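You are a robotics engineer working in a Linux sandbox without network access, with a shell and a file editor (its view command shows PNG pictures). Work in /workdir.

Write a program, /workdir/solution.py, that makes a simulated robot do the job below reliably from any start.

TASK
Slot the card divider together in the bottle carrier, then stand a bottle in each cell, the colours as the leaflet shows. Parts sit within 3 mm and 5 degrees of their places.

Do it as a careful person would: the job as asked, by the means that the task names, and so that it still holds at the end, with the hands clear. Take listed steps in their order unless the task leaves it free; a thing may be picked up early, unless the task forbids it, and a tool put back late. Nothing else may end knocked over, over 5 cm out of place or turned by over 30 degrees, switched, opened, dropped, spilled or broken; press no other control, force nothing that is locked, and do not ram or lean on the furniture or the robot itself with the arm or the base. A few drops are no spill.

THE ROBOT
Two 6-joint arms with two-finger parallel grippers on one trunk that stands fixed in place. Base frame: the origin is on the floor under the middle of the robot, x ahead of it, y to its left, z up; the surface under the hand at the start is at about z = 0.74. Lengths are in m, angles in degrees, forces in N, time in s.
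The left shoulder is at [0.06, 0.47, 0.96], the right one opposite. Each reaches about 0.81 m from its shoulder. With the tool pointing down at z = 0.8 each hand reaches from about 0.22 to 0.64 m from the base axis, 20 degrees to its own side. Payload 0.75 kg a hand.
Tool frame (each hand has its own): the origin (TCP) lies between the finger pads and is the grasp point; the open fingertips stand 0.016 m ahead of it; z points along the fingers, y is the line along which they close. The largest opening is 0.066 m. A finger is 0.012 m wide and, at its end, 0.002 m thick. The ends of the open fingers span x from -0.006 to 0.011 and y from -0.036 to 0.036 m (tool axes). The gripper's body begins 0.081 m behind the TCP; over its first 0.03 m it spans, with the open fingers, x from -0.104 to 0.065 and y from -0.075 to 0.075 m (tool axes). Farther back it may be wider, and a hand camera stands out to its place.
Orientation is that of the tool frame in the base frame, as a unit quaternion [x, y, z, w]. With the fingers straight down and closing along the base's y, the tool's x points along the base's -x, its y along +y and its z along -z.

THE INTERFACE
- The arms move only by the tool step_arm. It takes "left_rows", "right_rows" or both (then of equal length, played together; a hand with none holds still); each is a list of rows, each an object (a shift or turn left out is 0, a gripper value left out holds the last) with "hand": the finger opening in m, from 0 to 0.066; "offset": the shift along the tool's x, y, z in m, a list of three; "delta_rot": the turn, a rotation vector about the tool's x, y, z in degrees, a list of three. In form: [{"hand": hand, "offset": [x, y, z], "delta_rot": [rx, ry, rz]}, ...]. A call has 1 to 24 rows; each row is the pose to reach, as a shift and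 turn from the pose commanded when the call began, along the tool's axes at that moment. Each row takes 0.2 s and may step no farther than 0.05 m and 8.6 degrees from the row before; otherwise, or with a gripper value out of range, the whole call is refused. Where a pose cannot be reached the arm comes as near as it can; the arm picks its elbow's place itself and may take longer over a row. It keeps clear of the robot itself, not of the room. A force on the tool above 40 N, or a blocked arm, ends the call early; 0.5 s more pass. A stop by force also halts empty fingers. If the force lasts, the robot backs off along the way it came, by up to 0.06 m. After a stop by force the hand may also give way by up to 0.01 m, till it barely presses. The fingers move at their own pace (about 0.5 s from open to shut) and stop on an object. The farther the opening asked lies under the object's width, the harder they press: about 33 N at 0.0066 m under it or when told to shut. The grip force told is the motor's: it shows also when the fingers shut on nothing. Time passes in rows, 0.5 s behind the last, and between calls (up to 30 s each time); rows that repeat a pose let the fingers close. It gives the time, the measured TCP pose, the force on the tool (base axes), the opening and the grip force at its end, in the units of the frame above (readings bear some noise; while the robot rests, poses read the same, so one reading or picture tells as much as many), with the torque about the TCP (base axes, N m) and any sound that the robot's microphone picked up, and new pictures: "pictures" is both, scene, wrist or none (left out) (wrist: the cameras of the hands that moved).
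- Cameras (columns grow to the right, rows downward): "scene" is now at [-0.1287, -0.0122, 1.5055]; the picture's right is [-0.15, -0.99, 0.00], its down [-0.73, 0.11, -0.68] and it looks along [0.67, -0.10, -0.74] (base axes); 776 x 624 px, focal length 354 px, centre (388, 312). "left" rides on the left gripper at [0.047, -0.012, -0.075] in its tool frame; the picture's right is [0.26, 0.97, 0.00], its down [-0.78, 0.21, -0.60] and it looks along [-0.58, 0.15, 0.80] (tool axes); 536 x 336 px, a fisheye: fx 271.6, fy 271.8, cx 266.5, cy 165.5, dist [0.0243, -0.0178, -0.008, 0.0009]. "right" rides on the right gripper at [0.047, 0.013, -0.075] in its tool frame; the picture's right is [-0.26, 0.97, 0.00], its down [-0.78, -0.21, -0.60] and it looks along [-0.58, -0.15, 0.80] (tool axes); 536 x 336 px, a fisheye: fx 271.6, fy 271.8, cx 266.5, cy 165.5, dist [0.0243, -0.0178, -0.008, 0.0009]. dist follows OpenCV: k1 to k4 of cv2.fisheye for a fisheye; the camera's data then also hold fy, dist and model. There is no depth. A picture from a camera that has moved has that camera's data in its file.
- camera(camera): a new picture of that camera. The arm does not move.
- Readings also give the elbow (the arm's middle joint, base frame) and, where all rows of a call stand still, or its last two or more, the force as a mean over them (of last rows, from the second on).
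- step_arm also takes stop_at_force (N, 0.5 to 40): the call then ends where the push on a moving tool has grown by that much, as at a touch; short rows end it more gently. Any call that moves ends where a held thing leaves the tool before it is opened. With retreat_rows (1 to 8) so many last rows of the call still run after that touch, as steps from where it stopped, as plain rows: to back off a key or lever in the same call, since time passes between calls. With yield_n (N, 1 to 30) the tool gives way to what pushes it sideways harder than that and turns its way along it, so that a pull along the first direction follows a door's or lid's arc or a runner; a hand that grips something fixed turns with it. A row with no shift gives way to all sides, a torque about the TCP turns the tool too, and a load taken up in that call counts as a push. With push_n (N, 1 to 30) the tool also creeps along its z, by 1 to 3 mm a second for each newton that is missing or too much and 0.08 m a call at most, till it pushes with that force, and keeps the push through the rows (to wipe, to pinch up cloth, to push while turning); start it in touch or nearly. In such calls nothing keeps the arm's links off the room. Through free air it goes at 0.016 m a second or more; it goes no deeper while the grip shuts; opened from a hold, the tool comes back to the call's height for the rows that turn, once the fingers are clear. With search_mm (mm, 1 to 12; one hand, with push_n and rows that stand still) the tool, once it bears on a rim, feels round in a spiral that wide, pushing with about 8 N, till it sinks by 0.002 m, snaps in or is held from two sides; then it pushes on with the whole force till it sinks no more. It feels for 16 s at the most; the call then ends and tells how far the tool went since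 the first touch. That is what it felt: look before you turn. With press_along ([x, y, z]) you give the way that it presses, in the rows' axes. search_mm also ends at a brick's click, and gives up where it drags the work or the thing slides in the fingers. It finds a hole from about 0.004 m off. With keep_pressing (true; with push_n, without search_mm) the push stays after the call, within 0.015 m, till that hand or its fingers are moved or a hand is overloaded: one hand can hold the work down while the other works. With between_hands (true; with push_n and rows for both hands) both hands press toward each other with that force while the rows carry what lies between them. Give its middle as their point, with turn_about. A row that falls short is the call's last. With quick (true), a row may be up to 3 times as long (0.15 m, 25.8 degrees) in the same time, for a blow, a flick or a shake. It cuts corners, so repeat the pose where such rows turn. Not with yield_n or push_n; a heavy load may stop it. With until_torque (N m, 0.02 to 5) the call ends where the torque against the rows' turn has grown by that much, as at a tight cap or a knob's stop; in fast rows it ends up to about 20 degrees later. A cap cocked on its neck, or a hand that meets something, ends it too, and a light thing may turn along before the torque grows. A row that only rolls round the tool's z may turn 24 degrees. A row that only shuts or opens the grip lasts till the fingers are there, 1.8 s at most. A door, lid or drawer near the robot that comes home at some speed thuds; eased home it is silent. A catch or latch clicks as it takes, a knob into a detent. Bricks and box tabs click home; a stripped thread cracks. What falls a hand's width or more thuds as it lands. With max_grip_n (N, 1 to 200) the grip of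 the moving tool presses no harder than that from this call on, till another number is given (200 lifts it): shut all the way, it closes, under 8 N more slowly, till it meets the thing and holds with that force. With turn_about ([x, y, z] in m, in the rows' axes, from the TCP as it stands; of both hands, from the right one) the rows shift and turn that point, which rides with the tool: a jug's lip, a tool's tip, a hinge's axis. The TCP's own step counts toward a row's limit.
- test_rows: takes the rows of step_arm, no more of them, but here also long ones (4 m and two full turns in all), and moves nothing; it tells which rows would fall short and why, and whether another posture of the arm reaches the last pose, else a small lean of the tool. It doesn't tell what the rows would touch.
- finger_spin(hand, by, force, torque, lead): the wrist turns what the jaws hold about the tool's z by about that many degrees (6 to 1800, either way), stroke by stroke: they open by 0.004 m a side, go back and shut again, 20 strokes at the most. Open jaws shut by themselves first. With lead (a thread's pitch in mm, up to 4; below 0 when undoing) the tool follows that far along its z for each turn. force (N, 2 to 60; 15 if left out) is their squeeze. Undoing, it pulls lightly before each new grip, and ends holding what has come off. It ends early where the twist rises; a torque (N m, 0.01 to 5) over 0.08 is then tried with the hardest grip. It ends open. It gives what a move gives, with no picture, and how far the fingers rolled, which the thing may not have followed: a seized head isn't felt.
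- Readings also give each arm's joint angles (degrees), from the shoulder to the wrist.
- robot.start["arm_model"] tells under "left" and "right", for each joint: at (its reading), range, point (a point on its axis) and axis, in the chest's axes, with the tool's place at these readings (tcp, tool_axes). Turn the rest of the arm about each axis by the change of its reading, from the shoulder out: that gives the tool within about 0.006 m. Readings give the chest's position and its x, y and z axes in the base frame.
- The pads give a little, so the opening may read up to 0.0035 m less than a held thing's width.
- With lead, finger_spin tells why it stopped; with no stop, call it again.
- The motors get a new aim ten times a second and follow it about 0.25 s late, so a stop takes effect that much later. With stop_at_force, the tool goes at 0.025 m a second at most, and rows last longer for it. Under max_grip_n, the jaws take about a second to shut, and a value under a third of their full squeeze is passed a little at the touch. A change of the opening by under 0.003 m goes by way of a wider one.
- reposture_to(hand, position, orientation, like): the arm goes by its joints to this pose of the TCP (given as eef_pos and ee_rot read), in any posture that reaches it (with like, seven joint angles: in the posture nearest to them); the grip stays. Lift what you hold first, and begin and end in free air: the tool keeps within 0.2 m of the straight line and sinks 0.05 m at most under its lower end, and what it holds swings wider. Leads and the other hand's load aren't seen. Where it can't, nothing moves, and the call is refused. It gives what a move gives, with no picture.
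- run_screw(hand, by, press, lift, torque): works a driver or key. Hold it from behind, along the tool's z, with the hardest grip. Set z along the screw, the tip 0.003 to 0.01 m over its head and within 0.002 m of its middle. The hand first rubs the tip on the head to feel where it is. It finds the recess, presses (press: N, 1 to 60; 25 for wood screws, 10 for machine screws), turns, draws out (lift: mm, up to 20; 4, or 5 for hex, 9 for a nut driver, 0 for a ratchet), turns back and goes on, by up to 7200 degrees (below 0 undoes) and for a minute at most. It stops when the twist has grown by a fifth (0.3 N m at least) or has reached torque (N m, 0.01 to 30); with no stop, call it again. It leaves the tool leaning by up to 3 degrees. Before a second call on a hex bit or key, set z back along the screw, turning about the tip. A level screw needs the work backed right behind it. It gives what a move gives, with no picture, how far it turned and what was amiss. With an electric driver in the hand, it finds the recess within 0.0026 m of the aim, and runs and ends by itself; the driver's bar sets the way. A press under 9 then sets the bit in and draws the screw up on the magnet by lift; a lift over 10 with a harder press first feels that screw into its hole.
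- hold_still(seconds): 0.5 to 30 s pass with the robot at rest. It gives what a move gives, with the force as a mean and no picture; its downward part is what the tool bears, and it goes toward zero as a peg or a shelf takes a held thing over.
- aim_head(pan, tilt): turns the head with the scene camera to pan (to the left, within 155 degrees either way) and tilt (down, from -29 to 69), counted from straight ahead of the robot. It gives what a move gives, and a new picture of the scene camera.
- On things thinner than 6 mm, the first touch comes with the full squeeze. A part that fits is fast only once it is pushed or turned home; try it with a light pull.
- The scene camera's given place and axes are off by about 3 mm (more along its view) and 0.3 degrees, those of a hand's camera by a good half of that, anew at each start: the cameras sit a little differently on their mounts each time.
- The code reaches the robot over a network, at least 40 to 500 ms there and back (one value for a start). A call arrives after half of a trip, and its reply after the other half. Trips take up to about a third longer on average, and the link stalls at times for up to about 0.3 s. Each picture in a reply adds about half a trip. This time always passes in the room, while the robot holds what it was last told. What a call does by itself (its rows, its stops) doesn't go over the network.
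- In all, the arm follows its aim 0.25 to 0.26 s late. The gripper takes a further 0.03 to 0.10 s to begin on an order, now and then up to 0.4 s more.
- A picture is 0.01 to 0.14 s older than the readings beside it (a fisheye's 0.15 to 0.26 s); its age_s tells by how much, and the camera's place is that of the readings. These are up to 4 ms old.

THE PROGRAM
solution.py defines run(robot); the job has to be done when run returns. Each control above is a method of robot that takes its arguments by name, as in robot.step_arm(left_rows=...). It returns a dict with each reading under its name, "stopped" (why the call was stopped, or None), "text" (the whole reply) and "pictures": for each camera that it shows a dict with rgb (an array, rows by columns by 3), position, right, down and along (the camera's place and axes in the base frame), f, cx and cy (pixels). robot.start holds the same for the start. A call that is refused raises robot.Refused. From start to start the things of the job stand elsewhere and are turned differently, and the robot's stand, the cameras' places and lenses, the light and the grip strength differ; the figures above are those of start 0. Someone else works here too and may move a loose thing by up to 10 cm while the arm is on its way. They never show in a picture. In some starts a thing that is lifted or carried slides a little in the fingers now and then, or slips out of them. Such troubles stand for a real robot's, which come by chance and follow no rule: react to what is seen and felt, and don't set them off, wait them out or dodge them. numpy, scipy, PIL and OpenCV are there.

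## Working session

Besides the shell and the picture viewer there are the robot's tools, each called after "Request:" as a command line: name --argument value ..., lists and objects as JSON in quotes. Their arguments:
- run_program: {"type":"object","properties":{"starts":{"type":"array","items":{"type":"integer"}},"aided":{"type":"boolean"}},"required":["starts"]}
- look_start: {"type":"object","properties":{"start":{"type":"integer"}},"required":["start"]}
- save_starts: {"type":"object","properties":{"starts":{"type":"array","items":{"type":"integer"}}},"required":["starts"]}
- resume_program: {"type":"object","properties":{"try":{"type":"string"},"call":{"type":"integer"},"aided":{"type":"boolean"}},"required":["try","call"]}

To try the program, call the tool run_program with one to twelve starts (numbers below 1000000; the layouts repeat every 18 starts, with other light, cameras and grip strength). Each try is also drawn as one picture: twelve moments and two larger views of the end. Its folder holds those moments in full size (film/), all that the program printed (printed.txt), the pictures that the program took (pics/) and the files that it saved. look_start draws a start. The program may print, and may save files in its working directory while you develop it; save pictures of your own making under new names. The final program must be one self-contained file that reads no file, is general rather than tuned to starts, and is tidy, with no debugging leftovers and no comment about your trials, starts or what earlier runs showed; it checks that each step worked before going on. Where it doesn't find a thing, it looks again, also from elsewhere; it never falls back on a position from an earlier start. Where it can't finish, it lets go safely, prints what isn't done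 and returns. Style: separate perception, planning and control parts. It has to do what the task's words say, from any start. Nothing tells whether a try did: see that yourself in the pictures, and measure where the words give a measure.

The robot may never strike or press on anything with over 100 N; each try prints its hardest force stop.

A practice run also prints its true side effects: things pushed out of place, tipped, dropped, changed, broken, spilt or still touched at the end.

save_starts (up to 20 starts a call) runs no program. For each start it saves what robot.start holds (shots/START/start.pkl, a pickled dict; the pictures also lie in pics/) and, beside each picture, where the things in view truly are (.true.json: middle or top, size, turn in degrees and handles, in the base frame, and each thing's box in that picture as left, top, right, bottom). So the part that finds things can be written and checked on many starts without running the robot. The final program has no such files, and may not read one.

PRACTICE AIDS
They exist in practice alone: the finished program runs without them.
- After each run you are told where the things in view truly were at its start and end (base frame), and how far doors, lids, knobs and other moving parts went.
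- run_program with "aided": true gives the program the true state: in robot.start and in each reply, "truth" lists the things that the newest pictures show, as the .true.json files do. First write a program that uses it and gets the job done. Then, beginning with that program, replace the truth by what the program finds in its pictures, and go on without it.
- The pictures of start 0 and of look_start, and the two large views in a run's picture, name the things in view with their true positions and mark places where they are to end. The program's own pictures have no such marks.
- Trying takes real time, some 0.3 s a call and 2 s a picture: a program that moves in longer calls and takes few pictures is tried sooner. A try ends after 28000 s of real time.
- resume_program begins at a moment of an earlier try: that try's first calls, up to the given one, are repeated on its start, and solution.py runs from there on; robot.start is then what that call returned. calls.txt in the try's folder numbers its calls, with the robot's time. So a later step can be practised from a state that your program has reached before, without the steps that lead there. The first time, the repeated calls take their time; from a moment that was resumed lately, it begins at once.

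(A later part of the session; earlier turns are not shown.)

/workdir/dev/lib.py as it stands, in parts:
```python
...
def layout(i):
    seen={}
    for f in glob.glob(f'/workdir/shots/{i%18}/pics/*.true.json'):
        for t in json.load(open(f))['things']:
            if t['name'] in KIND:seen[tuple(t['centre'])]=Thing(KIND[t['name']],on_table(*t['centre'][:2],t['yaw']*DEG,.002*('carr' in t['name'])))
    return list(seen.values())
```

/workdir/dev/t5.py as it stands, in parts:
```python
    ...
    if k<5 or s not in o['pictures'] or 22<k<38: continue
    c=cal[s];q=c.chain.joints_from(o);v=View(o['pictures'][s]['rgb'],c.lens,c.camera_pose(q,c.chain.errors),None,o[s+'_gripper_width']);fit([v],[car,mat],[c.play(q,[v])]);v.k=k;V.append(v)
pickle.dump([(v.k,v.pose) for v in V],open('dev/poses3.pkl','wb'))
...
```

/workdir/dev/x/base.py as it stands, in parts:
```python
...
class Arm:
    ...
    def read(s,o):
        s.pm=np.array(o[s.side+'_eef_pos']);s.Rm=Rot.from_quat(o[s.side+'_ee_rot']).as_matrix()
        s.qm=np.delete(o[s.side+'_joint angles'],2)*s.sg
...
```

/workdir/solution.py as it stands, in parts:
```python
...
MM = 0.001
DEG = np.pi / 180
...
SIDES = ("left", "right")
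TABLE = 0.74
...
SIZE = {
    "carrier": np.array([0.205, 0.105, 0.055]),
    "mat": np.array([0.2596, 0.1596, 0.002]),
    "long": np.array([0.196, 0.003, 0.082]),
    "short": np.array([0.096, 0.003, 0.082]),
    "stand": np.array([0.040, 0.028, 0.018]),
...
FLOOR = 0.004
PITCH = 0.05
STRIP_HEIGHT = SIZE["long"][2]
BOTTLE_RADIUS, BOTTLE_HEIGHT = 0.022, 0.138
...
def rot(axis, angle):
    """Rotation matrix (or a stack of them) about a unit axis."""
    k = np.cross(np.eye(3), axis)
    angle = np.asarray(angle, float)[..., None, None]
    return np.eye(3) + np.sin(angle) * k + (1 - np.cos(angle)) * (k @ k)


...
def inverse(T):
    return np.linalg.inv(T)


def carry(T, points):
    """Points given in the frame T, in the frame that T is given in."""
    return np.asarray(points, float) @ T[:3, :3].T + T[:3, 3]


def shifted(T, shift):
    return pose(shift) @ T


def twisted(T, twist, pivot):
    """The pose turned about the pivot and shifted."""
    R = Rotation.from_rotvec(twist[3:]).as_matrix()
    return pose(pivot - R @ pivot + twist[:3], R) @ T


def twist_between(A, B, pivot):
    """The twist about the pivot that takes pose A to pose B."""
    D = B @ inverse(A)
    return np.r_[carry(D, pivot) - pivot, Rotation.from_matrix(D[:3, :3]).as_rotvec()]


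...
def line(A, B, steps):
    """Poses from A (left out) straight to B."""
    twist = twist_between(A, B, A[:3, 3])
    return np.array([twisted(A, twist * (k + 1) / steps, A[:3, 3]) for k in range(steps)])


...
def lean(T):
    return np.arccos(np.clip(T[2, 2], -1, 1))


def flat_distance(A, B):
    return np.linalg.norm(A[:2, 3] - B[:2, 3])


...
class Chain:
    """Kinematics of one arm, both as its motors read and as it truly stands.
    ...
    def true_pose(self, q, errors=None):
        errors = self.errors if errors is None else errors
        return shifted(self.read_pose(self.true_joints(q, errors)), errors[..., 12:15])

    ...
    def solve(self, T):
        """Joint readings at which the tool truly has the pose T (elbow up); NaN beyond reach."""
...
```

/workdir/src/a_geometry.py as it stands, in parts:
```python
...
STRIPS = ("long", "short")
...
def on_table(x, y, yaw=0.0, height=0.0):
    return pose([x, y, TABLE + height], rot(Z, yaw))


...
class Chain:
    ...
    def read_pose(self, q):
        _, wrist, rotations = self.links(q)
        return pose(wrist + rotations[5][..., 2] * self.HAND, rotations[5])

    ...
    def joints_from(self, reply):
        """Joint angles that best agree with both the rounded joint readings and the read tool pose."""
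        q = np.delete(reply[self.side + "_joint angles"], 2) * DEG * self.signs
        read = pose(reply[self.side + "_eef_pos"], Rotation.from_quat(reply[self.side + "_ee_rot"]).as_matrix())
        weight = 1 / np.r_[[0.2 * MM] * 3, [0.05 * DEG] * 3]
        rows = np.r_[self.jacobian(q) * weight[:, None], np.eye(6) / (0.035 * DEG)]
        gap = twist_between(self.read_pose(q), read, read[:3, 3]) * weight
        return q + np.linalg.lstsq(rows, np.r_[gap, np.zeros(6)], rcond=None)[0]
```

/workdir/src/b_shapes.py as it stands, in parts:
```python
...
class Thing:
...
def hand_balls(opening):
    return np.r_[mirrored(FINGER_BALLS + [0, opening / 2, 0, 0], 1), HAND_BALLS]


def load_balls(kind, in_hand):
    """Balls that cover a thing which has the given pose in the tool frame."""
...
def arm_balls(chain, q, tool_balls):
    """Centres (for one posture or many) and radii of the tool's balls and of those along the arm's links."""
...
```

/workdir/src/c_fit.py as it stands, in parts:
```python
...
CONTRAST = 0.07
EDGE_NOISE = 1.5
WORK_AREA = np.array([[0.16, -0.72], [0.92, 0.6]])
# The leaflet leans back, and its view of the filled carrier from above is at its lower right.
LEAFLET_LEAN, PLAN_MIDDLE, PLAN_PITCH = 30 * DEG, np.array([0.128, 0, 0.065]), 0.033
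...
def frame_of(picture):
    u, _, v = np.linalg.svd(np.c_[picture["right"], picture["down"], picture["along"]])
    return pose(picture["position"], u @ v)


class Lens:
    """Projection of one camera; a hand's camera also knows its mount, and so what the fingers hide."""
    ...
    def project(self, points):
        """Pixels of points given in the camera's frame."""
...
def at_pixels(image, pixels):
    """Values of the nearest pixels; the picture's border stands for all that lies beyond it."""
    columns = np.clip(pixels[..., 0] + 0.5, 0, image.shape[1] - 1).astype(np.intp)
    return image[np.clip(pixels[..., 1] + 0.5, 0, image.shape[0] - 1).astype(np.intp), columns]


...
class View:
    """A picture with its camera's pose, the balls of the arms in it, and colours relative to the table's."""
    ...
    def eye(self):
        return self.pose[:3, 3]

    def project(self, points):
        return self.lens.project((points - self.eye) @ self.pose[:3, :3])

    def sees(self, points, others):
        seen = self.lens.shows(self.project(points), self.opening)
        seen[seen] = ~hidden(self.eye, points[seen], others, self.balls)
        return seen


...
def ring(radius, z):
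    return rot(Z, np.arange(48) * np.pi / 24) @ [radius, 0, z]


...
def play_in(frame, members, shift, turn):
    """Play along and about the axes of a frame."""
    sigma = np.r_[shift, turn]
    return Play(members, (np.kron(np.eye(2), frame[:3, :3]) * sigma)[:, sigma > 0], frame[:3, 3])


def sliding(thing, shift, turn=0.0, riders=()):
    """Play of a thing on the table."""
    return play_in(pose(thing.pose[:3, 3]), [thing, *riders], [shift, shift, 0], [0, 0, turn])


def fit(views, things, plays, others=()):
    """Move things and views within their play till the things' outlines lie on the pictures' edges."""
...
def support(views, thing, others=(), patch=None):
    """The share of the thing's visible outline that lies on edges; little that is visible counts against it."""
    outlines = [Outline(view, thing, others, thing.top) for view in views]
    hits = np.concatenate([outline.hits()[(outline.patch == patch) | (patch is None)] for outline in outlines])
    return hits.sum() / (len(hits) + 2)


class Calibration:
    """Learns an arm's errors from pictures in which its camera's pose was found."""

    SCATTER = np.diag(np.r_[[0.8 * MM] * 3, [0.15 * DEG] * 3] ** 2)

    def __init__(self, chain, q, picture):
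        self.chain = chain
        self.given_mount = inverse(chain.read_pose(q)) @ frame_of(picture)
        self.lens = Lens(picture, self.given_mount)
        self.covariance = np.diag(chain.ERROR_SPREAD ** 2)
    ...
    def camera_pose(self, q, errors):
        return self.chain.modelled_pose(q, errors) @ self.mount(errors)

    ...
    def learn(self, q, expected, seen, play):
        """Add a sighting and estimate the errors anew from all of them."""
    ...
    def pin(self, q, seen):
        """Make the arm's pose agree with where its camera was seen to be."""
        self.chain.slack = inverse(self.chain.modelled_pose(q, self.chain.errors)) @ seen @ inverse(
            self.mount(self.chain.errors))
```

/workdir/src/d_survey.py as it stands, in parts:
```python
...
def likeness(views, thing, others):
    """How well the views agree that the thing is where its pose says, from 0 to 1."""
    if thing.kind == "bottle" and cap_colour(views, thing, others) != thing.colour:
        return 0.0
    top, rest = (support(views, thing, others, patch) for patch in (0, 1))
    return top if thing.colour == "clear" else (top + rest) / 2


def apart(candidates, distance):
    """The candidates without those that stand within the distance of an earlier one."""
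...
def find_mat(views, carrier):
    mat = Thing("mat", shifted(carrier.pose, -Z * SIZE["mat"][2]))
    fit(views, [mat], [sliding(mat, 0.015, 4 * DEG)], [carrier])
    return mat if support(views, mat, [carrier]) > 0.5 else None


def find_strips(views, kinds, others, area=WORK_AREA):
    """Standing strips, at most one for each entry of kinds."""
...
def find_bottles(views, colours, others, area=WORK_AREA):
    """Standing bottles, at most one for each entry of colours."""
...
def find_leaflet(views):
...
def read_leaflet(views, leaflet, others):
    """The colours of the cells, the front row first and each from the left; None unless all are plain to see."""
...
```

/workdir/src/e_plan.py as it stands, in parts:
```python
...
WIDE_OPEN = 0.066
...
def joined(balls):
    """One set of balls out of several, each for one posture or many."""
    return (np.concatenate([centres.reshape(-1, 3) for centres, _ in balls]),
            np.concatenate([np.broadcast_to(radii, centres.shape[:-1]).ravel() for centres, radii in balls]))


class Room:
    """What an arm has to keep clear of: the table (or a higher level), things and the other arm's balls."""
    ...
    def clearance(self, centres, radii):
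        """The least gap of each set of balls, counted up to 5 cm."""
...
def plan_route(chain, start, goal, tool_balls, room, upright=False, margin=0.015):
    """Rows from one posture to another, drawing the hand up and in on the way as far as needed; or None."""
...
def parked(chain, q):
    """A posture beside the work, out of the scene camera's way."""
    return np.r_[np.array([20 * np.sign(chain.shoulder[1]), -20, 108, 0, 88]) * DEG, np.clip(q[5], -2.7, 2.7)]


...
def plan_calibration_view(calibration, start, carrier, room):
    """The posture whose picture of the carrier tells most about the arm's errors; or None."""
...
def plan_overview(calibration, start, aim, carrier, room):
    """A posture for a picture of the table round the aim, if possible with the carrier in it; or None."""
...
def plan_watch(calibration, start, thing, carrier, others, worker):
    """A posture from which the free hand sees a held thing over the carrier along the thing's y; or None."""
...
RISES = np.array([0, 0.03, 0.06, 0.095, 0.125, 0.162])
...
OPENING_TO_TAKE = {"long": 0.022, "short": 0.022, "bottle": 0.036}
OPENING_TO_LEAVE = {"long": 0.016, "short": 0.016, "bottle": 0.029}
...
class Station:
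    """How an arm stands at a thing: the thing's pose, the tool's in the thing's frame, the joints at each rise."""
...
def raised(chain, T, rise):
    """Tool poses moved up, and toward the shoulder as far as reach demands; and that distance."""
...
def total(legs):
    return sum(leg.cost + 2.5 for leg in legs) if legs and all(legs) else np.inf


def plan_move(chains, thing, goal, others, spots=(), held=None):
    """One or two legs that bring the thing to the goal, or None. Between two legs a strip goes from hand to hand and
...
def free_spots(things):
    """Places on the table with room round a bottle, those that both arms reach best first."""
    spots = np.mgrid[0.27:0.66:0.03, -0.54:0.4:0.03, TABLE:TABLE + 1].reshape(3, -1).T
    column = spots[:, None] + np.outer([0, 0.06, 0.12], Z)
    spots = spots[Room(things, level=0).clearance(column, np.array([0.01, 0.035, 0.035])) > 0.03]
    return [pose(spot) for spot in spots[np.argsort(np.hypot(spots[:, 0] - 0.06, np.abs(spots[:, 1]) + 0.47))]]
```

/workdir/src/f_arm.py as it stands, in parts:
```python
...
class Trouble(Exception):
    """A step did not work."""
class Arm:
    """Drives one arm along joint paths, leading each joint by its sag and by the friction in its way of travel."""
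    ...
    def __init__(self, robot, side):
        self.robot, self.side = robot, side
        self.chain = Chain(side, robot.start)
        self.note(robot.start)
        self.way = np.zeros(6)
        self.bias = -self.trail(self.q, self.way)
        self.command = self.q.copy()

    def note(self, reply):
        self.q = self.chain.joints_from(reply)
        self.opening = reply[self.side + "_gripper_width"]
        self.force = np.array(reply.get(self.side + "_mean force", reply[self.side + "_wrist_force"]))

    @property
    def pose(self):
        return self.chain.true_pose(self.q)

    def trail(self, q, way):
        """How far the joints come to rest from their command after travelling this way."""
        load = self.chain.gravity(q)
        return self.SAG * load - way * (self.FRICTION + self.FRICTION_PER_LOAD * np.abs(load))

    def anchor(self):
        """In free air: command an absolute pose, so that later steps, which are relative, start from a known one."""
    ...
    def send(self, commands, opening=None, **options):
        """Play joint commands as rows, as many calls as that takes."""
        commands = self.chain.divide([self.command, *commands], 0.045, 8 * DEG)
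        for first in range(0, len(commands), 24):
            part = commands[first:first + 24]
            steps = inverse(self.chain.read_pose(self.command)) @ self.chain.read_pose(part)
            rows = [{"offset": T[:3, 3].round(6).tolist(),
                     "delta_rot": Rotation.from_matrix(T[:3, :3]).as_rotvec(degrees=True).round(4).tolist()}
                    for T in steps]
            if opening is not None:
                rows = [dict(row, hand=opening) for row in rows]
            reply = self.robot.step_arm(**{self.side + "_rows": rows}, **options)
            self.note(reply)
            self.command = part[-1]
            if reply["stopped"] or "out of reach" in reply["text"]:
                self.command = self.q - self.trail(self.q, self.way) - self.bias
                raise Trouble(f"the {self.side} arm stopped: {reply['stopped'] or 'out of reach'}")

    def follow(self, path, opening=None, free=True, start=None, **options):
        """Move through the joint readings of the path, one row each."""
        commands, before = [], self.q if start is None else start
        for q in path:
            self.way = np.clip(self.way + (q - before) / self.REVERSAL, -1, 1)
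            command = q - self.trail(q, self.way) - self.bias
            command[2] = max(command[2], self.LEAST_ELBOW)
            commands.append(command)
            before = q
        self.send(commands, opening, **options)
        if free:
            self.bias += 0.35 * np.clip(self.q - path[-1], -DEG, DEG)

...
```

```bash
cd /workdir && python3 - <<'E'
p='src/c_fit.py';s=open(p).read()
s=s.replace('''class Calibration:
''','''def locate(views, things, plays, others, sought):
    """Fit, if need be once more with wider play. Whether the sought things were found; if not, nothing is moved."""
    before = {member: member.pose for play in plays for member in play.members}
    for widening in (1, 3):
        for play in plays:
            play.spread = play.spread * widening
        fit(views, things, plays, others)
        if all(support(views, thing, others) > LEAST_SUPPORT for thing in sought):
            return True
        for member, T in before.items():
            member.pose = T
    return False


class Calibration:
''')
s=s.replace("EDGE_NOISE = 1.5\n","EDGE_NOISE = 1.5\nLEAST_SUPPORT = 0.5\n")
open(p,'w').write(s)

p='src/d_survey.py';s=open(p).read()
s+='''

def looks_bare(view, spot, others):
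    """Whether the view shows nothing but the table round the spot."""
    points = carry(spot, np.r_[ring(0.015, 0)[::3], ring(0.03, 0)[::2], ring(0.045, 0)])
    seen = at_pixels(view.colours, view.project(points[view.sees(points, others)]))
    return len(seen) > 0.6 * len(points) and np.abs(seen - 1).max() < 0.3


@dataclass(eq=False)
class Place:
    """Where a part belongs, in the carrier's frame, and the part that sits there."""
    name: str
    kind: str
    offset: np.ndarray
    colour: str = ""
    part: Thing = None

    def takes(self, thing):
        return (thing.kind, thing.colour) == (self.kind, self.colour)


class Table:
    """What is known of the things on the table. The places are listed in the order of work."""

    def __init__(self):
        self.carrier = self.mat = self.leaflet = None
        self.stands, self.loose = [], []
        self.cells = [Place(f"{row} cell {column + 1}", "bottle", pose([(column - 1.5) * PITCH, y * PITCH, FLOOR]))
                      for row, y in (("front", -0.5), ("back", 0.5)) for column in range(4)]
        self.places = [Place("long grooves", "long", pose(FLOOR * Z))]
        self.places += [Place(f"{name} slot", "short", pose([x * PITCH, 0, FLOOR], rot(Z, np.pi / 2)))
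                        for name, x in (("middle", 0), ("right", 1), ("left", -1))]
        self.places += [self.cells[k] for k in (1, 2, 0, 3, 5, 6, 4, 7)]

    @property
    def seated(self):
        return [place.part for place in self.places if place.part]

    @property
    def open_places(self):
        return [place for place in self.places if not place.part]

    def things(self, *without):
        known = [self.carrier, self.mat, self.leaflet, *self.stands, *self.seated, *self.loose]
        return [thing for thing in known if thing and thing not in without]

    def in_carrier(self, offset):
        return self.carrier.pose @ offset

    def carrier_play(self, shift=2 * MM, turn=0.7 * DEG):
        return sliding(self.carrier, shift, turn, self.seated)

    @property
    def landmarks(self):
        return [thing for thing in (self.carrier, self.mat) if thing]

    def misfit(self, part, place):
        """How far the part's middle is from its place, and how far the part leans."""
        middle = Z * SIZE[part.kind][2] / 2
        return np.linalg.norm(carry(part.pose, middle) - carry(self.in_carrier(place.offset), middle)), lean(part.pose)

    def find_parts(self, views):
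        """Add the loose parts that the views show, as far as open places still lack theirs."""
        lacking = self.lacking()
        strips = find_strips(views, [place.kind for place in lacking], self.things())
        self.loose += strips
        self.stands = apart(self.stands + [Thing("stand", strip.pose) for strip in strips], 0.02)
        self.loose += find_bottles(views, [place.colour for place in lacking if place.colour], self.things())

    def lacking(self):
        """The open places for which no loose part is known."""
        places = self.open_places
        for part in self.loose:
            places = [place for place in places if place is not next((p for p in places if p.takes(part)), None)]
        return places
'''
open(p,'w').write(s)

p='src/f_arm.py';s=open(p).read()
s=s.replace("""        self.chain = Chain(side, robot.start)
        self.note(robot.start)
""","""        self.chain = Chain(side, robot.start)
        self.load = self.in_hand = None
        self.note(robot.start)
        self.calibration = Calibration(self.chain, self.q, robot.start["pictures"][side])
""")
s=s.replace("""        self.force = np.array(reply.get(self.side + "_mean force", reply[self.side + "_wrist_force"]))
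""","""        if self.load:
            self.load.pose = self.pose @ self.in_hand
""")
s=s.replace("""    def trail(self, q, way):""","""    def tool_balls(self):
        balls = hand_balls(self.opening)
        return np.r_[balls, load_balls(self.load.kind, self.in_hand)] if self.load else balls

    def balls(self):
        return arm_balls(self.chain, self.q, hand_balls(self.opening))

    def trail(self, q, way):""")
s=s[:s.index("    def follow(")]+'''    def follow(self, path, opening=None, free=True):
        """Move through the joint readings of the path, one row each. Only a move in free air trims the bias."""
        if np.isnan(path).any():
            raise Trouble(f"the {self.side} arm does not reach")
        commands, before = [], self.q
        for q in path:
            self.way = np.clip(self.way + (q - before) / self.REVERSAL, -1, 1)
            commands.append(q - self.trail(q, self.way) - self.bias)
            before = q
        low = np.where(np.arange(6) == 2, self.LEAST_ELBOW, self.chain.low + 0.5 * DEG)
        self.send(np.clip(commands, low, self.chain.high - 0.5 * DEG), opening)
        if free:
            self.bias += 0.35 * np.clip(self.q - path[-1], -DEG, DEG)

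    def glide(self, *goals, step=0.012, free=True):
        """Move the tool in straight lines through true poses."""
        poses = [self.pose]
        for goal in goals:
            twist = twist_between(poses[-1], goal, goal[:3, 3])
            rows = int(max(np.linalg.norm(twist[:3]) / step, np.linalg.norm(twist[3:]) / (2 * DEG))) + 1
            poses.extend(line(poses[-1], goal, rows))
        self.follow(self.chain.solve(np.array(poses[1:])), free=free)

    def settle(self, goal, points, tolerance):
        """Glide to a pose, and correct till the points, given in the tool frame, are where they should be."""
        for _ in range(3):
            self.glide(goal)
            if np.linalg.norm((carry(self.pose, points) - carry(goal, points)) * [1, 1, 0.6], axis=1).max() < tolerance:
                break

    def move_over(self, T, first, last, opening=None):
        """Move up or down between two heights above a pose, gently at both ends."""
        share = (1 - np.cos(np.linspace(0, np.pi, int(abs(last - first) / 0.018) + 3)[1:])) / 2
        self.follow(self.chain.solve(raised(self.chain, T, first + share * (last - first))[0]), opening)

    def rise(self, height):
        self.move_over(self.pose, 0.0, height)

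    def grip(self, opening):
        self.send([self.command], opening)

    def feels(self, kind):
        """Whether the shut fingers stand as far apart as a thing of this kind keeps them."""
        return 0.011 < self.opening < 0.024 if kind == "bottle" else 0.001 < self.opening < 0.008

    def let_go(self, opening):
        self.load = None
        self.grip(opening)

    def load_play(self):
        """How the load may sit otherwise than thought: it can slide and swivel between the pads."""
        turn = [1, 3, 1] if self.load.kind == "bottle" else [0.5, 3, 0.5]
        return play_in(self.pose, [self.load], np.array([3, 1.2, 3]) * MM, np.array(turn) * DEG)
'''
open(p,'w').write(s)
E
cat > src/g_skills.py <<'E'


# ======================================================================================================================
# Control: both arms and the cameras
# ======================================================================================================================

class Rig:
    """Moves the arms among the things and past each other, and looks with the cameras."""

    def __init__(self, robot, table):
        self.robot, self.table = robot, table
        self.arms = [Arm(robot, side) for side in SIDES]
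        self.surveyed = False

    def arm_at(self, station):
        return next(arm for arm in self.arms if arm.chain is station.chain)

    def other(self, arm):
        return next(other for other in self.arms if other is not arm)

    def room(self, arm):
        """Till all parts are found, a bottle may stand anywhere."""
        level = TABLE if self.surveyed else TABLE + BOTTLE_HEIGHT
        return Room(self.table.things(arm.load), self.other(arm).balls(), level)

    def route(self, arm, goal):
        balls = arm.tool_balls() if arm.load else np.r_[arm.tool_balls(), hand_balls(WIDE_OPEN)]
        upright = bool(arm.load) and arm.load.kind == "bottle"
        path = plan_route(arm.chain, arm.q, goal, balls, self.room(arm), upright)
        return plan_route(arm.chain, arm.q, goal, balls, self.room(arm)) if path is None and upright else path

    def travel(self, arm, goal, right_of_way=True):
        """Bring the arm to a posture, an empty hand wide open; with right of way the other arm is parked if need be."""
        path = self.route(arm, goal)
        if path is None and right_of_way:
            self.park(self.other(arm))
            path = self.route(arm, goal)
        if path is None:
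            raise Trouble(f"the {arm.side} arm has no free way")
        arm.follow(path, None if arm.load else WIDE_OPEN)

    def park(self, arm, right_of_way=False):
        goal = parked(arm.chain, arm.q)
        if travel(arm.q, goal) > 5 * DEG:
            self.travel(arm, goal, right_of_way)

    def approach(self, station):
        """Clear the station of the other arm and go to its top."""
        arm = self.arm_at(station)
        other = self.other(arm)
        if not other.load and Room([], other.balls(), level=0).clearance(*station.swept(WIDE_OPEN)).min() < 0.025:
            self.park(other)
        self.travel(arm, station.joints[-1], not other.load)
        return arm

    def scene_view(self):
        picture = self.robot.camera(camera="scene")["pictures"]["scene"]
        centres, radii = joined([arm.balls() for arm in self.arms])
        return View(picture["rgb"], Lens(picture), frame_of(picture), (centres, radii + 0.01))

    def hand_views(self, arms):
        reply = self.robot.hold_still(seconds=0.5)
        for arm in self.arms:
            arm.chain.slack = np.eye(4)
            arm.note(reply)
        return [View(self.robot.camera(camera=arm.side)["pictures"][arm.side]["rgb"], arm.calibration.lens,
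                     arm.calibration.camera_pose(arm.q, arm.chain.errors), self.other(arm).balls(), arm.opening)
                for arm in arms]

    def look(self, arms, things, plays=(), sought=()):
        """Take a picture with each arm's camera and bring the things, the loads and the arms into line with them."""
        views, holders = self.hand_views(arms), [arm for arm in arms if arm.load]
        expected = [view.pose for view in views]
        own = [arm.calibration.play(arm.q, [view, arm.load] if arm.load else [view]) for arm, view in zip(arms, views)]
        things, plays = [*(arm.load for arm in holders), *things], [*own, *plays, *(a.load_play() for a in holders)]
        others, carrier = self.table.things(), self.table.carrier
        if not locate(views, things, plays, others, sought):
            raise Trouble("not seen where expected: " + " or ".join(thing.name for thing in sought))
        for arm, view, T, play in zip(arms, views, expected, own):
            if carrier in things and support([view], carrier, others) > 0.7:
                arm.calibration.learn(arm.q, T, view.pose, play)
            arm.calibration.pin(arm.q, view.pose)
        for arm in holders:
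            arm.in_hand = inverse(arm.pose) @ arm.load.pose
        return views


# ======================================================================================================================
# Control: skills
# ======================================================================================================================

RIM = SIZE["carrier"][2] - FLOOR
END_PLAY = 0.5 * MM


def close_on(arm, thing, way, grasp):
    """From just above, shut the fingers on a thing; `way` turns its frame to that in which the grasp is given."""
    arm.settle(thing.pose @ way @ grasp, [[0, 0, 0]], 1.5 * MM)
    arm.grip(0.0)
    if not arm.feels(thing.kind):
        arm.grip(OPENING_TO_TAKE[thing.kind])
        raise Trouble(f"the {arm.side} hand missed the {thing.name}")
    # The pads centre the thing and square it, so only its place in their plane is left over.
    offset = twist_between(inverse(grasp), inverse(arm.pose) @ thing.pose @ way, np.zeros(3))
    arm.load, arm.in_hand = thing, twisted(inverse(grasp), offset * [1, 0, 1, 0, 1, 0], np.zeros(3))


def check_load(arm):
    if not arm.feels(arm.load.kind):
        raise Trouble(f"the {arm.load.name} has left the {arm.side} hand")


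def take(rig, thing, station):
    way, turn = inverse(thing.pose) @ station.pose, DEG * (thing.kind in STRIPS)
    arm = rig.approach(station)
    rig.look([arm], [thing], [sliding(thing, 5 * MM, 2 * turn)], [thing])
    arm.move_over(thing.pose @ way @ station.grasp, RISES[-1], 0.035, OPENING_TO_TAKE[thing.kind])
    rig.look([arm], [thing], [sliding(thing, 3 * MM, turn)], [thing])
    close_on(arm, thing, way, station.grasp)
    arm.rise(RISES[-1])
    check_load(arm)


def hand_over(rig, giving, taking):
    giver = rig.approach(giving)
    giver.move_over(giving.pose @ giving.grasp, RISES[2], 0.0)
    taker, strip, way = rig.approach(taking), giver.load, inverse(giving.pose) @ taking.pose
    rig.look([taker, giver], [], [], [strip])
    taker.move_over(strip.pose @ way @ taking.grasp, RISES[2], RISES[1], OPENING_TO_TAKE[strip.kind])
    close_on(taker, strip, way, taking.grasp)
    giver.let_go(OPENING_TO_TAKE[strip.kind])
    giver.glide(shifted(giver.pose @ pose(-0.04 * Z), 0.03 * Z))
    check_load(taker)


def set_down(rig, station):
    arm = rig.approach(station)
    thing = arm.load
    arm.move_over(station.pose @ station.grasp, RISES[-1], RISES[1])
    rig.look([arm], [], [], [thing])
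    arm.glide(shifted(station.pose, 6 * MM * Z) @ inverse(arm.in_hand))
    arm.glide(shifted(station.pose, -2 * MM * Z) @ inverse(arm.in_hand), step=3 * MM, free=False)
    arm.let_go(OPENING_TO_TAKE[thing.kind])
    thing.pose = station.pose
    arm.rise(RISES[3])


def post_watcher(rig, arm, station):
    """Bring the free hand's camera to where it sees the load over its place; the arms that can look at it."""
    watcher, table = rig.other(arm), rig.table
    hovering = replace(arm.load, pose=shifted(station.pose, 0.08 * Z))
    goal = plan_watch(watcher.calibration, watcher.q, hovering, table.carrier, table.things(arm.load),
                      station.swept(arm.opening))
    if goal is None or rig.route(watcher, goal) is None:
        return [arm]
    rig.travel(watcher, goal, right_of_way=False)
    return [arm, watcher]


class Insertion:
    """Brings a hand's load home in the carrier. Targets are poses of the load in the carrier's frame."""

    def __init__(self, rig, station, place):
        self.rig, self.table, self.place = rig, rig.table, place
        self.home = inverse(rig.table.carrier.pose) @ station.pose
        self.arm = rig.approach(station)
        self.part = self.arm.load
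        self.eyes = post_watcher(rig, self.arm, station)

    def tool_at(self, target):
        return self.table.in_carrier(target) @ inverse(self.arm.in_hand)

    def measure(self):
        check_load(self.arm)
        self.rig.look(self.eyes, self.table.landmarks, [self.table.carrier_play()], [self.table.carrier, self.part])

    def align(self, target):
        """In free air: look, and bring the load's foot to the target, till a look finds it nearly there."""
        foot = np.outer([-0.5, 0.5], X * SIZE[self.part.kind][0])
        for _ in range(3):
            self.measure()
            error = carry(self.part.pose, foot) - carry(self.table.in_carrier(target), foot)
            self.arm.settle(self.tool_at(target), carry(self.arm.in_hand, foot), 1.0 * MM)
            if np.linalg.norm(error * [1, 1, 0.2], axis=1).max() < 4 * MM:
                return
        raise Trouble(f"the {self.part.name} does not come to rest over the {self.place.name}")

    def lower(self, *targets):
        self.arm.glide(*map(self.tool_at, targets), step=5 * MM, free=False)
        if self.part.pose[2, 3] - self.table.in_carrier(targets[-1])[2, 3] > 4.5 * MM:
            raise Trouble(f"the {self.part.name} is blocked on its way into the {self.place.name}")

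    def above(self, height, aside=(0, 0)):
        return shifted(self.home, [*aside, height])

    def nosing(self, depth, gap, tail=9 * MM):
        """The strip with its far corner so deep under the rim and so far from the wall, its near one higher by tail."""
        length = SIZE[self.part.kind][0]
        corner = [length / 2 + END_PLAY - gap - max(depth, 0) * tail / length, 0, RIM - depth]
        return self.home @ pose(corner, rot(Y, np.arcsin(tail / length))) @ pose(-length / 2 * X)

    def slot_strip(self):
        """The far corner goes into its groove and up to the wall; then the near end has room to swing in."""
        if self.part.kind == "short":
            self.align(self.above(STRIP_HEIGHT + 7 * MM))
            self.lower(self.above(STRIP_HEIGHT - 11 * MM))
            self.lower(self.nosing(-6 * MM, 3 * MM))
            self.measure()
        else:
            self.align(self.nosing(-6 * MM, 3 * MM))
        self.lower(self.nosing(-4 * MM, 3 * MM), self.nosing(4 * MM, 3 * MM))
        self.lower(self.nosing(5 * MM, -1.5 * MM))
        self.lower(self.nosing(7 * MM, -2 * MM, 0.0), self.nosing(14 * MM, -2 * MM, 0.0))
        self.lower(self.above(0.025), self.above(1.5 * MM))
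        self.measure()
        if self.table.misfit(self.part, self.place)[0] > 5 * MM or lean(self.part.pose) > 4 * DEG:
            raise Trouble(f"the {self.part.name} has not gone home in the {self.place.name}")

    def stand_bottle(self):
        """The foot passes the divider's top a little outward, and then the lower rim a little inward."""
        x, y = self.place.offset[:2, 3]
        outward = np.array([np.sign(x) * (abs(x) > PITCH), np.sign(y)]) * MM
        self.align(self.above(STRIP_HEIGHT + 0.01, 3 * outward))
        self.lower(self.above(STRIP_HEIGHT - 0.01, 3 * outward))
        self.lower(self.above(RIM + 0.008, -outward), self.above(RIM - 0.01, -outward))
        self.lower(self.above(0.0))

    def carry_out(self):
        arm, part, table = self.arm, self.part, self.table
        arm.move_over(self.tool_at(self.home), RISES[-1], (RIM if part.kind == "long" else STRIP_HEIGHT) + 0.022)
        if part.kind == "bottle":
            self.stand_bottle()
        else:
            self.slot_strip()
        arm.let_go(OPENING_TO_LEAVE[part.kind])
        part.pose = table.in_carrier(self.home)
        arm.rise(RISES[3])
        arm.grip(WIDE_OPEN)
        seat = play_in(part.pose, [part], np.array([1, 1, 2]) * MM, np.array([1, 1, 0.5]) * DEG)
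        riding = sliding(table.carrier, 2 * MM, 0.7 * DEG, [*table.seated, part])
        self.rig.look(self.eyes, [part, *table.landmarks], [riding, seat], [table.carrier, part])
        distance, tilt = table.misfit(part, self.place)
        if distance > 5 * MM or tilt > 5 * DEG:
            raise Trouble(f"the {part.name} does not sit right in the {self.place.name}")
        table.loose.remove(part)
        self.place.part = part
E
cat > src/h_job.py <<'E'


# ======================================================================================================================
# Control: the job
# ======================================================================================================================

HEAD_AIMS = [(-6, 50), (12, 46), (-22, 54)]
OVERVIEWS = {"left": [(0.42, 0.28), (0.62, 0.28), (0.62, 0.05)],
             "right": [(0.33, -0.1), (0.62, -0.14), (0.62, -0.42), (0.36, -0.42)]}
CALIBRATION_VIEWS = 5
MOST_STEPS, MOST_TROUBLES = 110, 14


class Job:
    def __init__(self, robot):
        self.robot, self.table = robot, Table()
        self.rig = Rig(robot, self.table)
        self.scene = None
        self.surveys = 0

    def find_carrier(self):
        """With the arms out of the way, find the carrier in the scene camera, turning the head if need be."""
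        table = self.table
        for arm in self.rig.arms:
            self.rig.park(arm, right_of_way=True)
        for pan, tilt in HEAD_AIMS:
            self.robot.aim_head(pan=pan, tilt=tilt)
            self.scene = self.rig.scene_view()
            carrier = find_carrier([self.scene])
            if carrier:
                table.carrier, table.mat = carrier, find_mat([self.scene], carrier)
                table.leaflet = find_leaflet([self.scene])
                if table.leaflet:
                    return
        raise Trouble("the carrier or the leaflet is not to be seen")

    def calibrate(self, arm):
        """Look at the carrier from several postures to learn how the arm truly stands."""
        views = []
        for _ in range(2 * CALIBRATION_VIEWS):
            if len(arm.calibration.sightings) >= CALIBRATION_VIEWS:
                return views
            goal = plan_calibration_view(arm.calibration, arm.q, self.table.carrier, self.rig.room(arm))
            if goal is not None:
                self.rig.travel(arm, goal)
                views += self.rig.look([arm], self.table.landmarks, [], [self.table.carrier])
        raise Trouble(f"the {arm.side} hand's camera does not show the carrier well enough")

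    def overview(self, arm):
        """Pictures of the arm's half of the table, from somewhat other places at each survey."""
        views, table = [], self.table
        aside = rot(Z, 2.4 * self.surveys) @ X * min(self.surveys, 1) * 0.05
        for x, y in OVERVIEWS[arm.side]:
            goal = plan_overview(arm.calibration, arm.q, aside + [x, y, TABLE + 0.06], table.carrier, self.rig.room(arm))
            if goal is not None:
                self.rig.travel(arm, goal)
                views += self.rig.look([arm], table.landmarks, [table.carrier_play()])
        return views

    def survey(self):
        table, views = self.table, []
        if not table.leaflet:
            self.find_carrier()
        table.loose = []
        for arm in reversed(self.rig.arms):
            self.rig.park(self.rig.other(arm), right_of_way=True)
            views += self.calibrate(arm) + self.overview(arm)
        self.surveys += 1
        colours = read_leaflet([self.scene], table.leaflet, table.things())
        if colours is None:
            raise Trouble("the leaflet's colours are not plain to see")
        for cell, colour in zip(table.cells, colours):
            cell.colour = colour
        table.find_parts(views)
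        if table.lacking():
            raise Trouble("no part found for: " + ", ".join(place.name for place in table.lacking()))
        self.rig.surveyed = True

    def step(self):
        """Do the one thing that brings the next open place nearer to being filled."""
        rig, table = self.rig, self.table
        for arm in rig.arms:
            arm.chain.slack = np.eye(4)
        holder = next((arm for arm in rig.arms if arm.load), None)
        held = holder and Station(holder.chain, holder.load.pose, inverse(holder.in_hand), holder.q[None], 0.0)
        spots = [spot for spot in free_spots(table.things(holder and holder.load))
                 if looks_bare(self.scene, spot, table.things())]
        plan = plan_step([arm.chain for arm in rig.arms], table, spots, holder and holder.load, held)
        if plan is None:
            raise Trouble(f"no way to fill the {table.open_places[0].name}")
        thing, place, legs = plan
        if not holder:
            take(rig, thing, legs[0].start)
        elif len(legs) == 1 and place:
            Insertion(rig, legs[0].end, place).carry_out()
        elif thing.kind == "bottle":
            set_down(rig, legs[0].end)
        else:
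            hand_over(rig, legs[0].end, legs[1].start)

    def recover(self):
        """After trouble: lift the hands clear, and survey anew unless a part is still in hand."""
        for arm in self.rig.arms:
            if arm.load and not arm.feels(arm.load.kind):
                arm.let_go(OPENING_TO_TAKE[arm.load.kind])
            lowest = arm.load.pose[2, 3] if arm.load else arm.pose[2, 3] - 0.03
            if lowest < TABLE + RISES[-1] - 0.01:
                arm.rise(TABLE + RISES[-1] - lowest)
            arm.anchor()
        self.rig.surveyed &= any(arm.load for arm in self.rig.arms)

    def work(self):
        troubles, shaken = 0, True
        for _ in range(MOST_STEPS):
            if not self.table.open_places or troubles > MOST_TROUBLES:
                break
            try:
                if shaken:
                    self.recover()
                shaken = False
                if self.rig.surveyed:
                    self.step()
                else:
                    self.survey()
            except (Trouble, self.robot.Refused) as trouble:
                print(f"Trouble: {trouble}.")
                troubles, shaken = troubles + 1, True

    def finish(self):
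        for place in self.table.open_places:
            print(f"Not done: the {place.name} lacks its {Thing(place.kind, place.offset, place.colour).name}.")


def run(robot):
    job = Job(robot)
    job.work()
    job.finish()
E
cat >> src/e_plan.py <<'E'


def spread_out(spots, count):
    return [thing.pose for thing in apart([Thing("bottle", spot) for spot in spots], 0.07)[:count]]


def plan_filling(chains, table, place, relays, without=()):
    """The loose part for a place, and its legs. Of like parts, one farther left goes to a place farther left."""
    parts = sorted((part for part in table.loose if place.takes(part)), key=lambda part: part.pose[1, 3])
    if place.kind == "bottle" and any(other.colour == place.colour and other.offset[0, 3] > place.offset[0, 3]
                                      for other in table.open_places):
        parts.reverse()
    options = []
    for rank, part in enumerate(parts):
        legs = plan_move(chains, part, table.in_carrier(place.offset), table.things(part, *without), relays)
        options.append((total(legs) + 4 * rank, part, legs))
        if options[-1][0] < 4 * rank + 8:
            break
    return min(options, key=lambda option: option[0], default=(0, None, None))[1:]


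def plan_aside(chains, table, bottle, spots, held=None):
    """The leg that stands a bottle well away from the carrier and the strips, or None."""
    busy = [table.carrier, *table.stands]
    spots = [spot for spot in spots if min(flat_distance(spot, thing.pose) for thing in busy) > 0.26
             and flat_distance(spot, bottle.pose) > 0.05]
    plans = [plan_move(chains, bottle, spot, table.things(bottle), held=held) for spot in spread_out(spots, 5)]
    return min(plans, key=total, default=None)


def plan_step(chains, table, spots, load=None, held=None):
    """The thing to move next, its place (None for a bottle that is only in the way) and its legs; or None."""
    place, relays = table.open_places[0], spread_out(spots, 6)
    if load:
        legs = place.takes(load) and plan_move(chains, load, table.in_carrier(place.offset), table.things(load),
                                               relays, held)
        if legs:
            return load, place, legs
        legs = load.kind == "bottle" and plan_aside(chains, table, load, spots, held)
        return (load, None, legs) if legs else None
    part, legs = plan_filling(chains, table, place, relays)
    if total(legs) > 8:
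        bottles = [thing for thing in table.loose if thing.kind == "bottle"]
        free_part, free_legs = plan_filling(chains, table, place, relays, bottles)
        if total(free_legs) < total(legs) - 5:
            swept = joined([station.swept(OPENING_TO_TAKE[place.kind]) for leg in free_legs
                            for station in (leg.start, leg.end)])
            gaps = {bottle: Room([bottle], level=0).clearance(*swept) for bottle in bottles if bottle is not free_part}
            for bottle in sorted((bottle for bottle in gaps if gaps[bottle] < 0.01), key=gaps.get):
                aside = plan_aside(chains, table, bottle, spots)
                if aside:
                    return bottle, None, aside
    return (part, place, legs) if legs else None
E
cat > dev/wrap.py <<'E'


# ---------------------------------------------------------------- development tracing (never in the final file)
import pickle as _pk, time as _tm, traceback as _tb, builtins as _bi
np.set_printoptions(precision=1, suppress=True, linewidth=220)
_U = np.r_[[MM] * 3, [DEG] * 3]
class _D: f = None; n = 0; t = 0; log = []; truth = []; last = {}; job = None; fresh = []
def say(*a): _bi.print(f"[{_D.n} {_D.t:.0f}s]", *a, file=_D.f, flush=True)
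def print(*a): _bi.print(*a); say("!!", *a)
class _Rec:
    def __init__(s, r): s.r, s.start, s.Refused = r, r.start, r.Refused
    def __getattr__(s, name):
        def call(**k):
            try: o = getattr(s.r, name)(**k)
            except s.Refused as e: _D.log.append((name, k, str(e))); raise
            _D.n += 1; _D.t = o.get("t") or _D.t
            if name == "hold_still": _D.fresh = []
            if o.get("truth") and o.get("pictures"): _D.truth = o["truth"]; _D.fresh += [t for t in o["truth"] if t not in _D.fresh]
            if "left_eef_pos" in o: _D.last = o
            _D.log.append((name, k, dict(o, pictures={c: {a: b for a, b in p.items() if a != "rgb"} for c, p in (o.get("pictures") or {}).items()})))
            if o.get("stopped") or "sound" in o["text"]: say("STOP/SOUND", o.get("stopped"), [l for l in o["text"].split("\n") if "sound" in l])
            return {a: b for a, b in o.items() if a != "truth"}
        return call
_KIND = {"long divider strip": "long", "short divider strip": "short", "miniature bottle": "bottle", "bottle carrier": "carrier"}
def _true(t, pool=None):
    m = carry(t.pose, Z * SIZE[t.kind][2] / 2); c = [x for x in (pool or _D.fresh) if _KIND.get(x["name"]) == t.kind]
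    if not c: return None, None
    x = min(c, key=lambda x: np.linalg.norm(m - x["centre"])); return x, m - x["centre"]
def _err(t, pool=None):
    car = _D.job.table.carrier; x, e = _true(t, pool); cx, ce = _true(car, pool)
    if ce is not None: _D.off = ce
    if x is None: return ""
    if t is car: return f"true{x['centre'][:2]}{x['yaw']:.0f} off{e / MM}"
    return f"err{(e - getattr(_D, 'off', 0)) / MM} lean {lean(t.pose) / DEG:.1f}/{x['tilt']}"
def _wrap(owner, name, after=None, before=None):
    f = owner[name] if isinstance(owner, dict) else getattr(owner, name)
    def g(*a, **k):
        b = before(*a, **k) if before else None
        r = f(*a, **k)
        if after: after(r, b, *a, **k)
        return r
    owner.__setitem__(name, g) if isinstance(owner, dict) else setattr(owner, name, g)
def _loc(r, b, views, things, plays, others, sought):
    say("  look", r, " | ".join(f"{t.name} {[round(float(support([v], t, others)), 2) for v in views]} {_err(t)}" for t in things),
        "moved", *[twist_between(T, p.members[0].pose, p.pivot) / _U for T, p in zip(b, plays)])
_wrap(globals(), "locate", _loc, lambda v, t, plays, o, s: [p.members[0].pose for p in plays])
def _fol(r, b, arm, path, opening=None, free=True):
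    T = arm.chain.true_pose(path[-1])
    say("    mv", arm.side[0], len(path), "free" if free else "touch", T[:3, 3] / MM, "e", twist_between(T, arm.pose, T[:3, 3]) / _U, "F", _D.last[arm.side + "_wrist_force"], "q", (arm.q / DEG).round())
_wrap(Arm, "follow", _fol)
_wrap(Arm, "grip", lambda r, b, arm, o: say("    grip", arm.side[0], o, arm.opening, "e", twist_between(b, arm.pose, b[:3, 3]) / _U, "F", _D.last[arm.side + "_wrist_force"]), lambda arm, o: arm.pose)
def _ps(r, b, *a):
    say("PLAN %.1fs" % (_tm.process_time() - b), r and (r[0].name, r[0].pose[:3, 3] / MM, r[1] and r[1].name, [(l.start.chain.side, round(np.arccos(-l.start.grasp[2, 2]) / DEG), round(float(l.cost), 1)) for l in r[2]]))
_wrap(globals(), "plan_step", _ps, lambda *a: _tm.process_time())
def _fp(r, b, table, views):
    pool = [t for e in _D.log[-90:] if isinstance(e[2], dict) for t in e[2].get("truth") or []]
    say("PARTS %.1fs" % (_tm.process_time() - b), len(views))
    for t in table.loose: say("   ", t.name, t.pose[:2, 3] / MM, round(float(likeness(views, t, table.things())), 2), _err(t, pool))
_wrap(Table, "find_parts", _fp, lambda *a: _tm.process_time())
_wrap(globals(), "read_leaflet", lambda r, b, *a: say("LEAFLET", r))
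_wrap(Job, "__init__", lambda r, b, job, robot: setattr(_D, "job", job))
_run = run
def run(robot, out="trace.txt", log="log.pkl"):
    _D.f = open(out, "w"); _D.log = []; _D.n = 0; _D.fresh = robot.start.get("truth") or []
    try: _run(_Rec(robot))
    except Exception: print("CRASH", _tb.format_exc()[-900:])
    finally:
        say("END cpu", _tm.process_time())
        if log: _pk.dump((robot.start, _D.log), open(log, "wb"))
E
cat > dev/build.sh <<'E'
#!/bin/bash
# build.sh [extra dev files]: development build; build.sh final: the plain program
cd /workdir
if [ "$1" = final ]; then cat src/*.py > solution.py; else cat src/*.py dev/wrap.py "$@" > solution.py; fi
python3 -c "import ast;ast.parse(open('solution.py').read())" && wc -l solution.py
E
chmod +x dev/build.sh; cat > dev/x/few.py <<'E'
MOST_TROUBLES = 2
E
dev/build.sh dev/x/few.py; python3 -m pyflakes solution.py 2>&1 | head
```

```text
1845 solution.py
python3.13: No module named pyflakes
```

```bash
cd /workdir && cat > dev/dry.py <<'E'
# kinematic dry run of the job with perception stubbed
exec(open('/workdir/dev/lib.py').read())
LF=[(.7,0),(.67,.06),(.75,-.07),(.69,.08),(.69,.07),(.78,.06),(.75,.08),(.7,-.05),(.68,-.14),(.7,.13),(.76,-.04),(.7,-.05),(.71,-.07),(.7,.18),(.67,.21),(.81,.07),(.69,.02),(.74,.05)]
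class Fake:
    class Refused(Exception):pass
    def __init__(s,i):
        s.start=pickle.load(open(f'/workdir/shots/{i%18}/start.pkl','rb'));s.ch={a:Chain(a,s.start) for a in SIDES};s.q={a:s.ch[a].joints_from(s.start) for a in SIDES};s.w=dict(left=.066,right=.066);s.t=0;s.pics=0;s.calls=0
        s.c={a:s.q[a].copy() for a in SIDES}
    def reply(s):
        s.calls+=1;o=dict(stopped=None,text='',t=s.t,pictures={})
        for a in SIDES:
            T=s.ch[a].read_pose(s.q[a]);o.update({a+'_eef_pos':T[:3,3],a+'_ee_rot':Rotation.from_matrix(T[:3,:3]).as_quat(),a+'_joint angles':np.insert(s.q[a]*s.ch[a].signs/DEG,2,0),a+'_gripper_width':s.w[a],a+'_wrist_force':[0,0,0]})
        return o
    def reposture_to(s,hand,like,**k): s.c[hand]=np.delete(like,2)*DEG*s.ch[hand].signs;return s.reply()
    def aim_head(s,**k):return dict(s.reply(),pictures=s.start['pictures'])
    def hold_still(s,seconds):s.t+=seconds;return s.reply()
    def camera(s,camera):s.pics+=1;return dict(text='',pictures={camera:s.start['pictures'][camera]})
    def step_arm(s,**k):
        for a in SIDES:
            if a+'_rows' in k:
                r=k[a+'_rows'][-1];s.t+=.2*len(k[a+'_rows'])+.7;A=[x for x in _D.job.rig.arms if x.side==a][0]
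                s.c[a]=s.ch[a].solve(s.ch[a].read_pose(s.c[a])@pose(r['offset'],Rotation.from_rotvec(r['delta_rot'],degrees=True).as_matrix()))
                s.q[a]=s.c[a]+A.trail(s.c[a],A.way)
                if 'hand' in r:
                    p=s.ch[a].read_pose(s.q[a])[:3,3];s.w[a]=r['hand'] or (.017 if min(_D.job.table.loose,key=lambda t:np.linalg.norm(t.top-p)).kind=='bottle' else .002)
        return s.reply()
def locate(views,things,plays,*a):
    for p in plays:p.information=p.spread.T@np.diag(np.r_[[.7*MM]*3,[.15*DEG]*3]**-2)@p.spread
    return True
support=likeness=lambda *a:1.;looks_bare=lambda *a:True
find_carrier=lambda v:[t for t in WORLD if t.kind=='carrier'][0]
find_mat=lambda v,c:Thing('mat',shifted(c.pose,-.002*Z))
find_leaflet=lambda v:Thing("leaflet",on_table(*LF[I%18],-np.pi/2,.008)@pose(rotation=rot(X,-LEAFLET_LEAN)))
read_leaflet=lambda *a:list(COLOURS+COLOURS[::-1])
find_strips=lambda v,k,o,*a:[t for t in WORLD if t.kind in STRIPS and t not in o]
find_bottles=lambda v,k,o,*a:[t for t in WORLD if t.kind=='bottle' and t not in o]
exec(compile(open('/workdir/dev/wrap.py').read(),'wrap','exec'));MOST_TROUBLES=1
for I in map(int,sys.argv[1:]):
    WORLD=layout(I);B=[t for t in WORLD if t.kind=='bottle']
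    for t,c in zip(B,np.random.default_rng(I).permutation(COLOURS*2)):t.colour=str(c)
    r=Fake(I);t0=time.time();run(r,f'/workdir/dev/dry{I%18}.txt',None);_bi.print(I,'sim %.0f pics %d calls %d cpu %.0f'%(r.t,r.pics,r.calls,time.time()-t0),flush=True)
E
timeout 560 python3 dev/dry.py 0 2>&1 | grep -v "Not done"; grep PLAN dev/dry0.txt | cut -c1-170
```

```text
0 sim 630 pics 117 calls 334 cpu 28
[60 88s] PLAN 0.2s ('long strip', array([590., 280., 740.]), 'long grooves', [('left', 35, 0.8)])
[70 106s] PLAN 0.0s ('long strip', array([589.9, 280. , 902.2]), 'long grooves', [('left', 35, 0.5)])
[95 133s] PLAN 0.2s ('short strip', array([450., 200., 740.]), 'middle slot', [('left', 35, 1.4)])
[105 151s] PLAN 0.0s ('short strip', array([450., 200., 902.]), 'middle slot', [('left', 35, 0.7)])
[133 187s] PLAN 0.1s ('short strip', array([450., 270., 740.]), 'right slot', [('left', 42, 2.5)])
[142 199s] PLAN 0.1s ('short strip', array([449.9, 270. , 902. ]), 'right slot', [('left', 42, 1.4)])
[168 231s] PLAN 0.1s ('short strip', array([450., 340., 740.]), 'left slot', [('left', 28, 1.8)])
[178 246s] PLAN 0.0s ('short strip', array([450. , 340. , 902.2]), 'left slot', [('left', 28, 1.1)])
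[204 273s] PLAN 0.3s ('green bottle', array([ 635., -168.,  740.]), 'front cell 2', [('right', 35, 0.7)])
[213 286s] PLAN 0.3s ('green bottle', array([ 635., -168.,  902.]), 'front cell 2', [('right', 35, 0.4)])
[231 313s] PLAN 0.5s ('amber bottle', array([ 536., -238.,  740.]), 'front cell 3', [('right', 35, 0.7)])
[241 333s] PLAN 0.3s ('amber bottle', array([ 535.9, -238. ,  902.2]), 'front cell 3', [('right', 35, 0.4)])
[257 353s] PLAN 0.6s ('clear bottle', array([ 262., -214.,  740.]), 'front cell 1', [('left', 48, 2.3)])
[267 369s] PLAN 0.3s ('clear bottle', array([ 259.7, -207.8,  902.4]), 'front cell 1', [('left', 48, 1.0)])
[287 393s] PLAN 0.5s ('blue bottle', array([ 475., -397.,  740.]), 'front cell 4', [('right', 35, 0.9)])
[297 408s] PLAN 0.3s ('blue bottle', array([ 474.9, -397. ,  902.1]), 'front cell 4', [('right', 35, 0.5)])
[317 432s] PLAN 2.7s ('amber bottle', array([623., -17., 740.]), 'back cell 2', [('left', 54, 4.9)])
[327 448s] PLAN 0.3s ('amber bottle', array([610. ,  -6.8, 902.4]), 'back cell 2', [('left', 54, 2.0)])
[344 472s] PLAN 0.4s ('green bottle', array([ 356., -423.,  740.]), 'back cell 3', [('right', 35, 1.8)])
[354 489s] PLAN 0.2s ('green bottle', array([ 356., -423.,  902.]), 'back cell 3', [('right', 35, 1.4)])
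[373 521s] PLAN 2.2s ('blue bottle', array([ 292., -337.,  740.]), 'back cell 1', [('right', 35, 0.9), ('left', 35, 1.1)])
[383 538s] PLAN 2.1s ('blue bottle', array([ 292., -337.,  902.]), 'back cell 1', [('right', 35, 0.5), ('left', 35, 1.1)])
[391 549s] PLAN 0.5s ('blue bottle', array([ 270., -120.,  740.]), 'back cell 1', [('left', 35, 1.1)])
[401 568s] PLAN 0.3s ('blue bottle', array([ 270., -120.,  902.]), 'back cell 1', [('left', 35, 0.8)])
[421 592s] PLAN 0.5s ('clear bottle', array([ 443., -308.,  740.]), 'back cell 4', [('right', 35, 1.3)])
[431 607s] PLAN 0.3s ('clear bottle', array([ 442.9, -308. ,  902.1]), 'back cell 4', [('right', 35, 0.9)])
```

```bash
cd /workdir && (nohup python3 dev/dry.py 1 2 3 4 5 6 7 8 > dev/dryA.out 2>&1 &) ; (nohup python3 dev/dry.py 9 10 11 12 13 14 15 16 17 > dev/dryB.out 2>&1 &)
```

```text
(no output)
```

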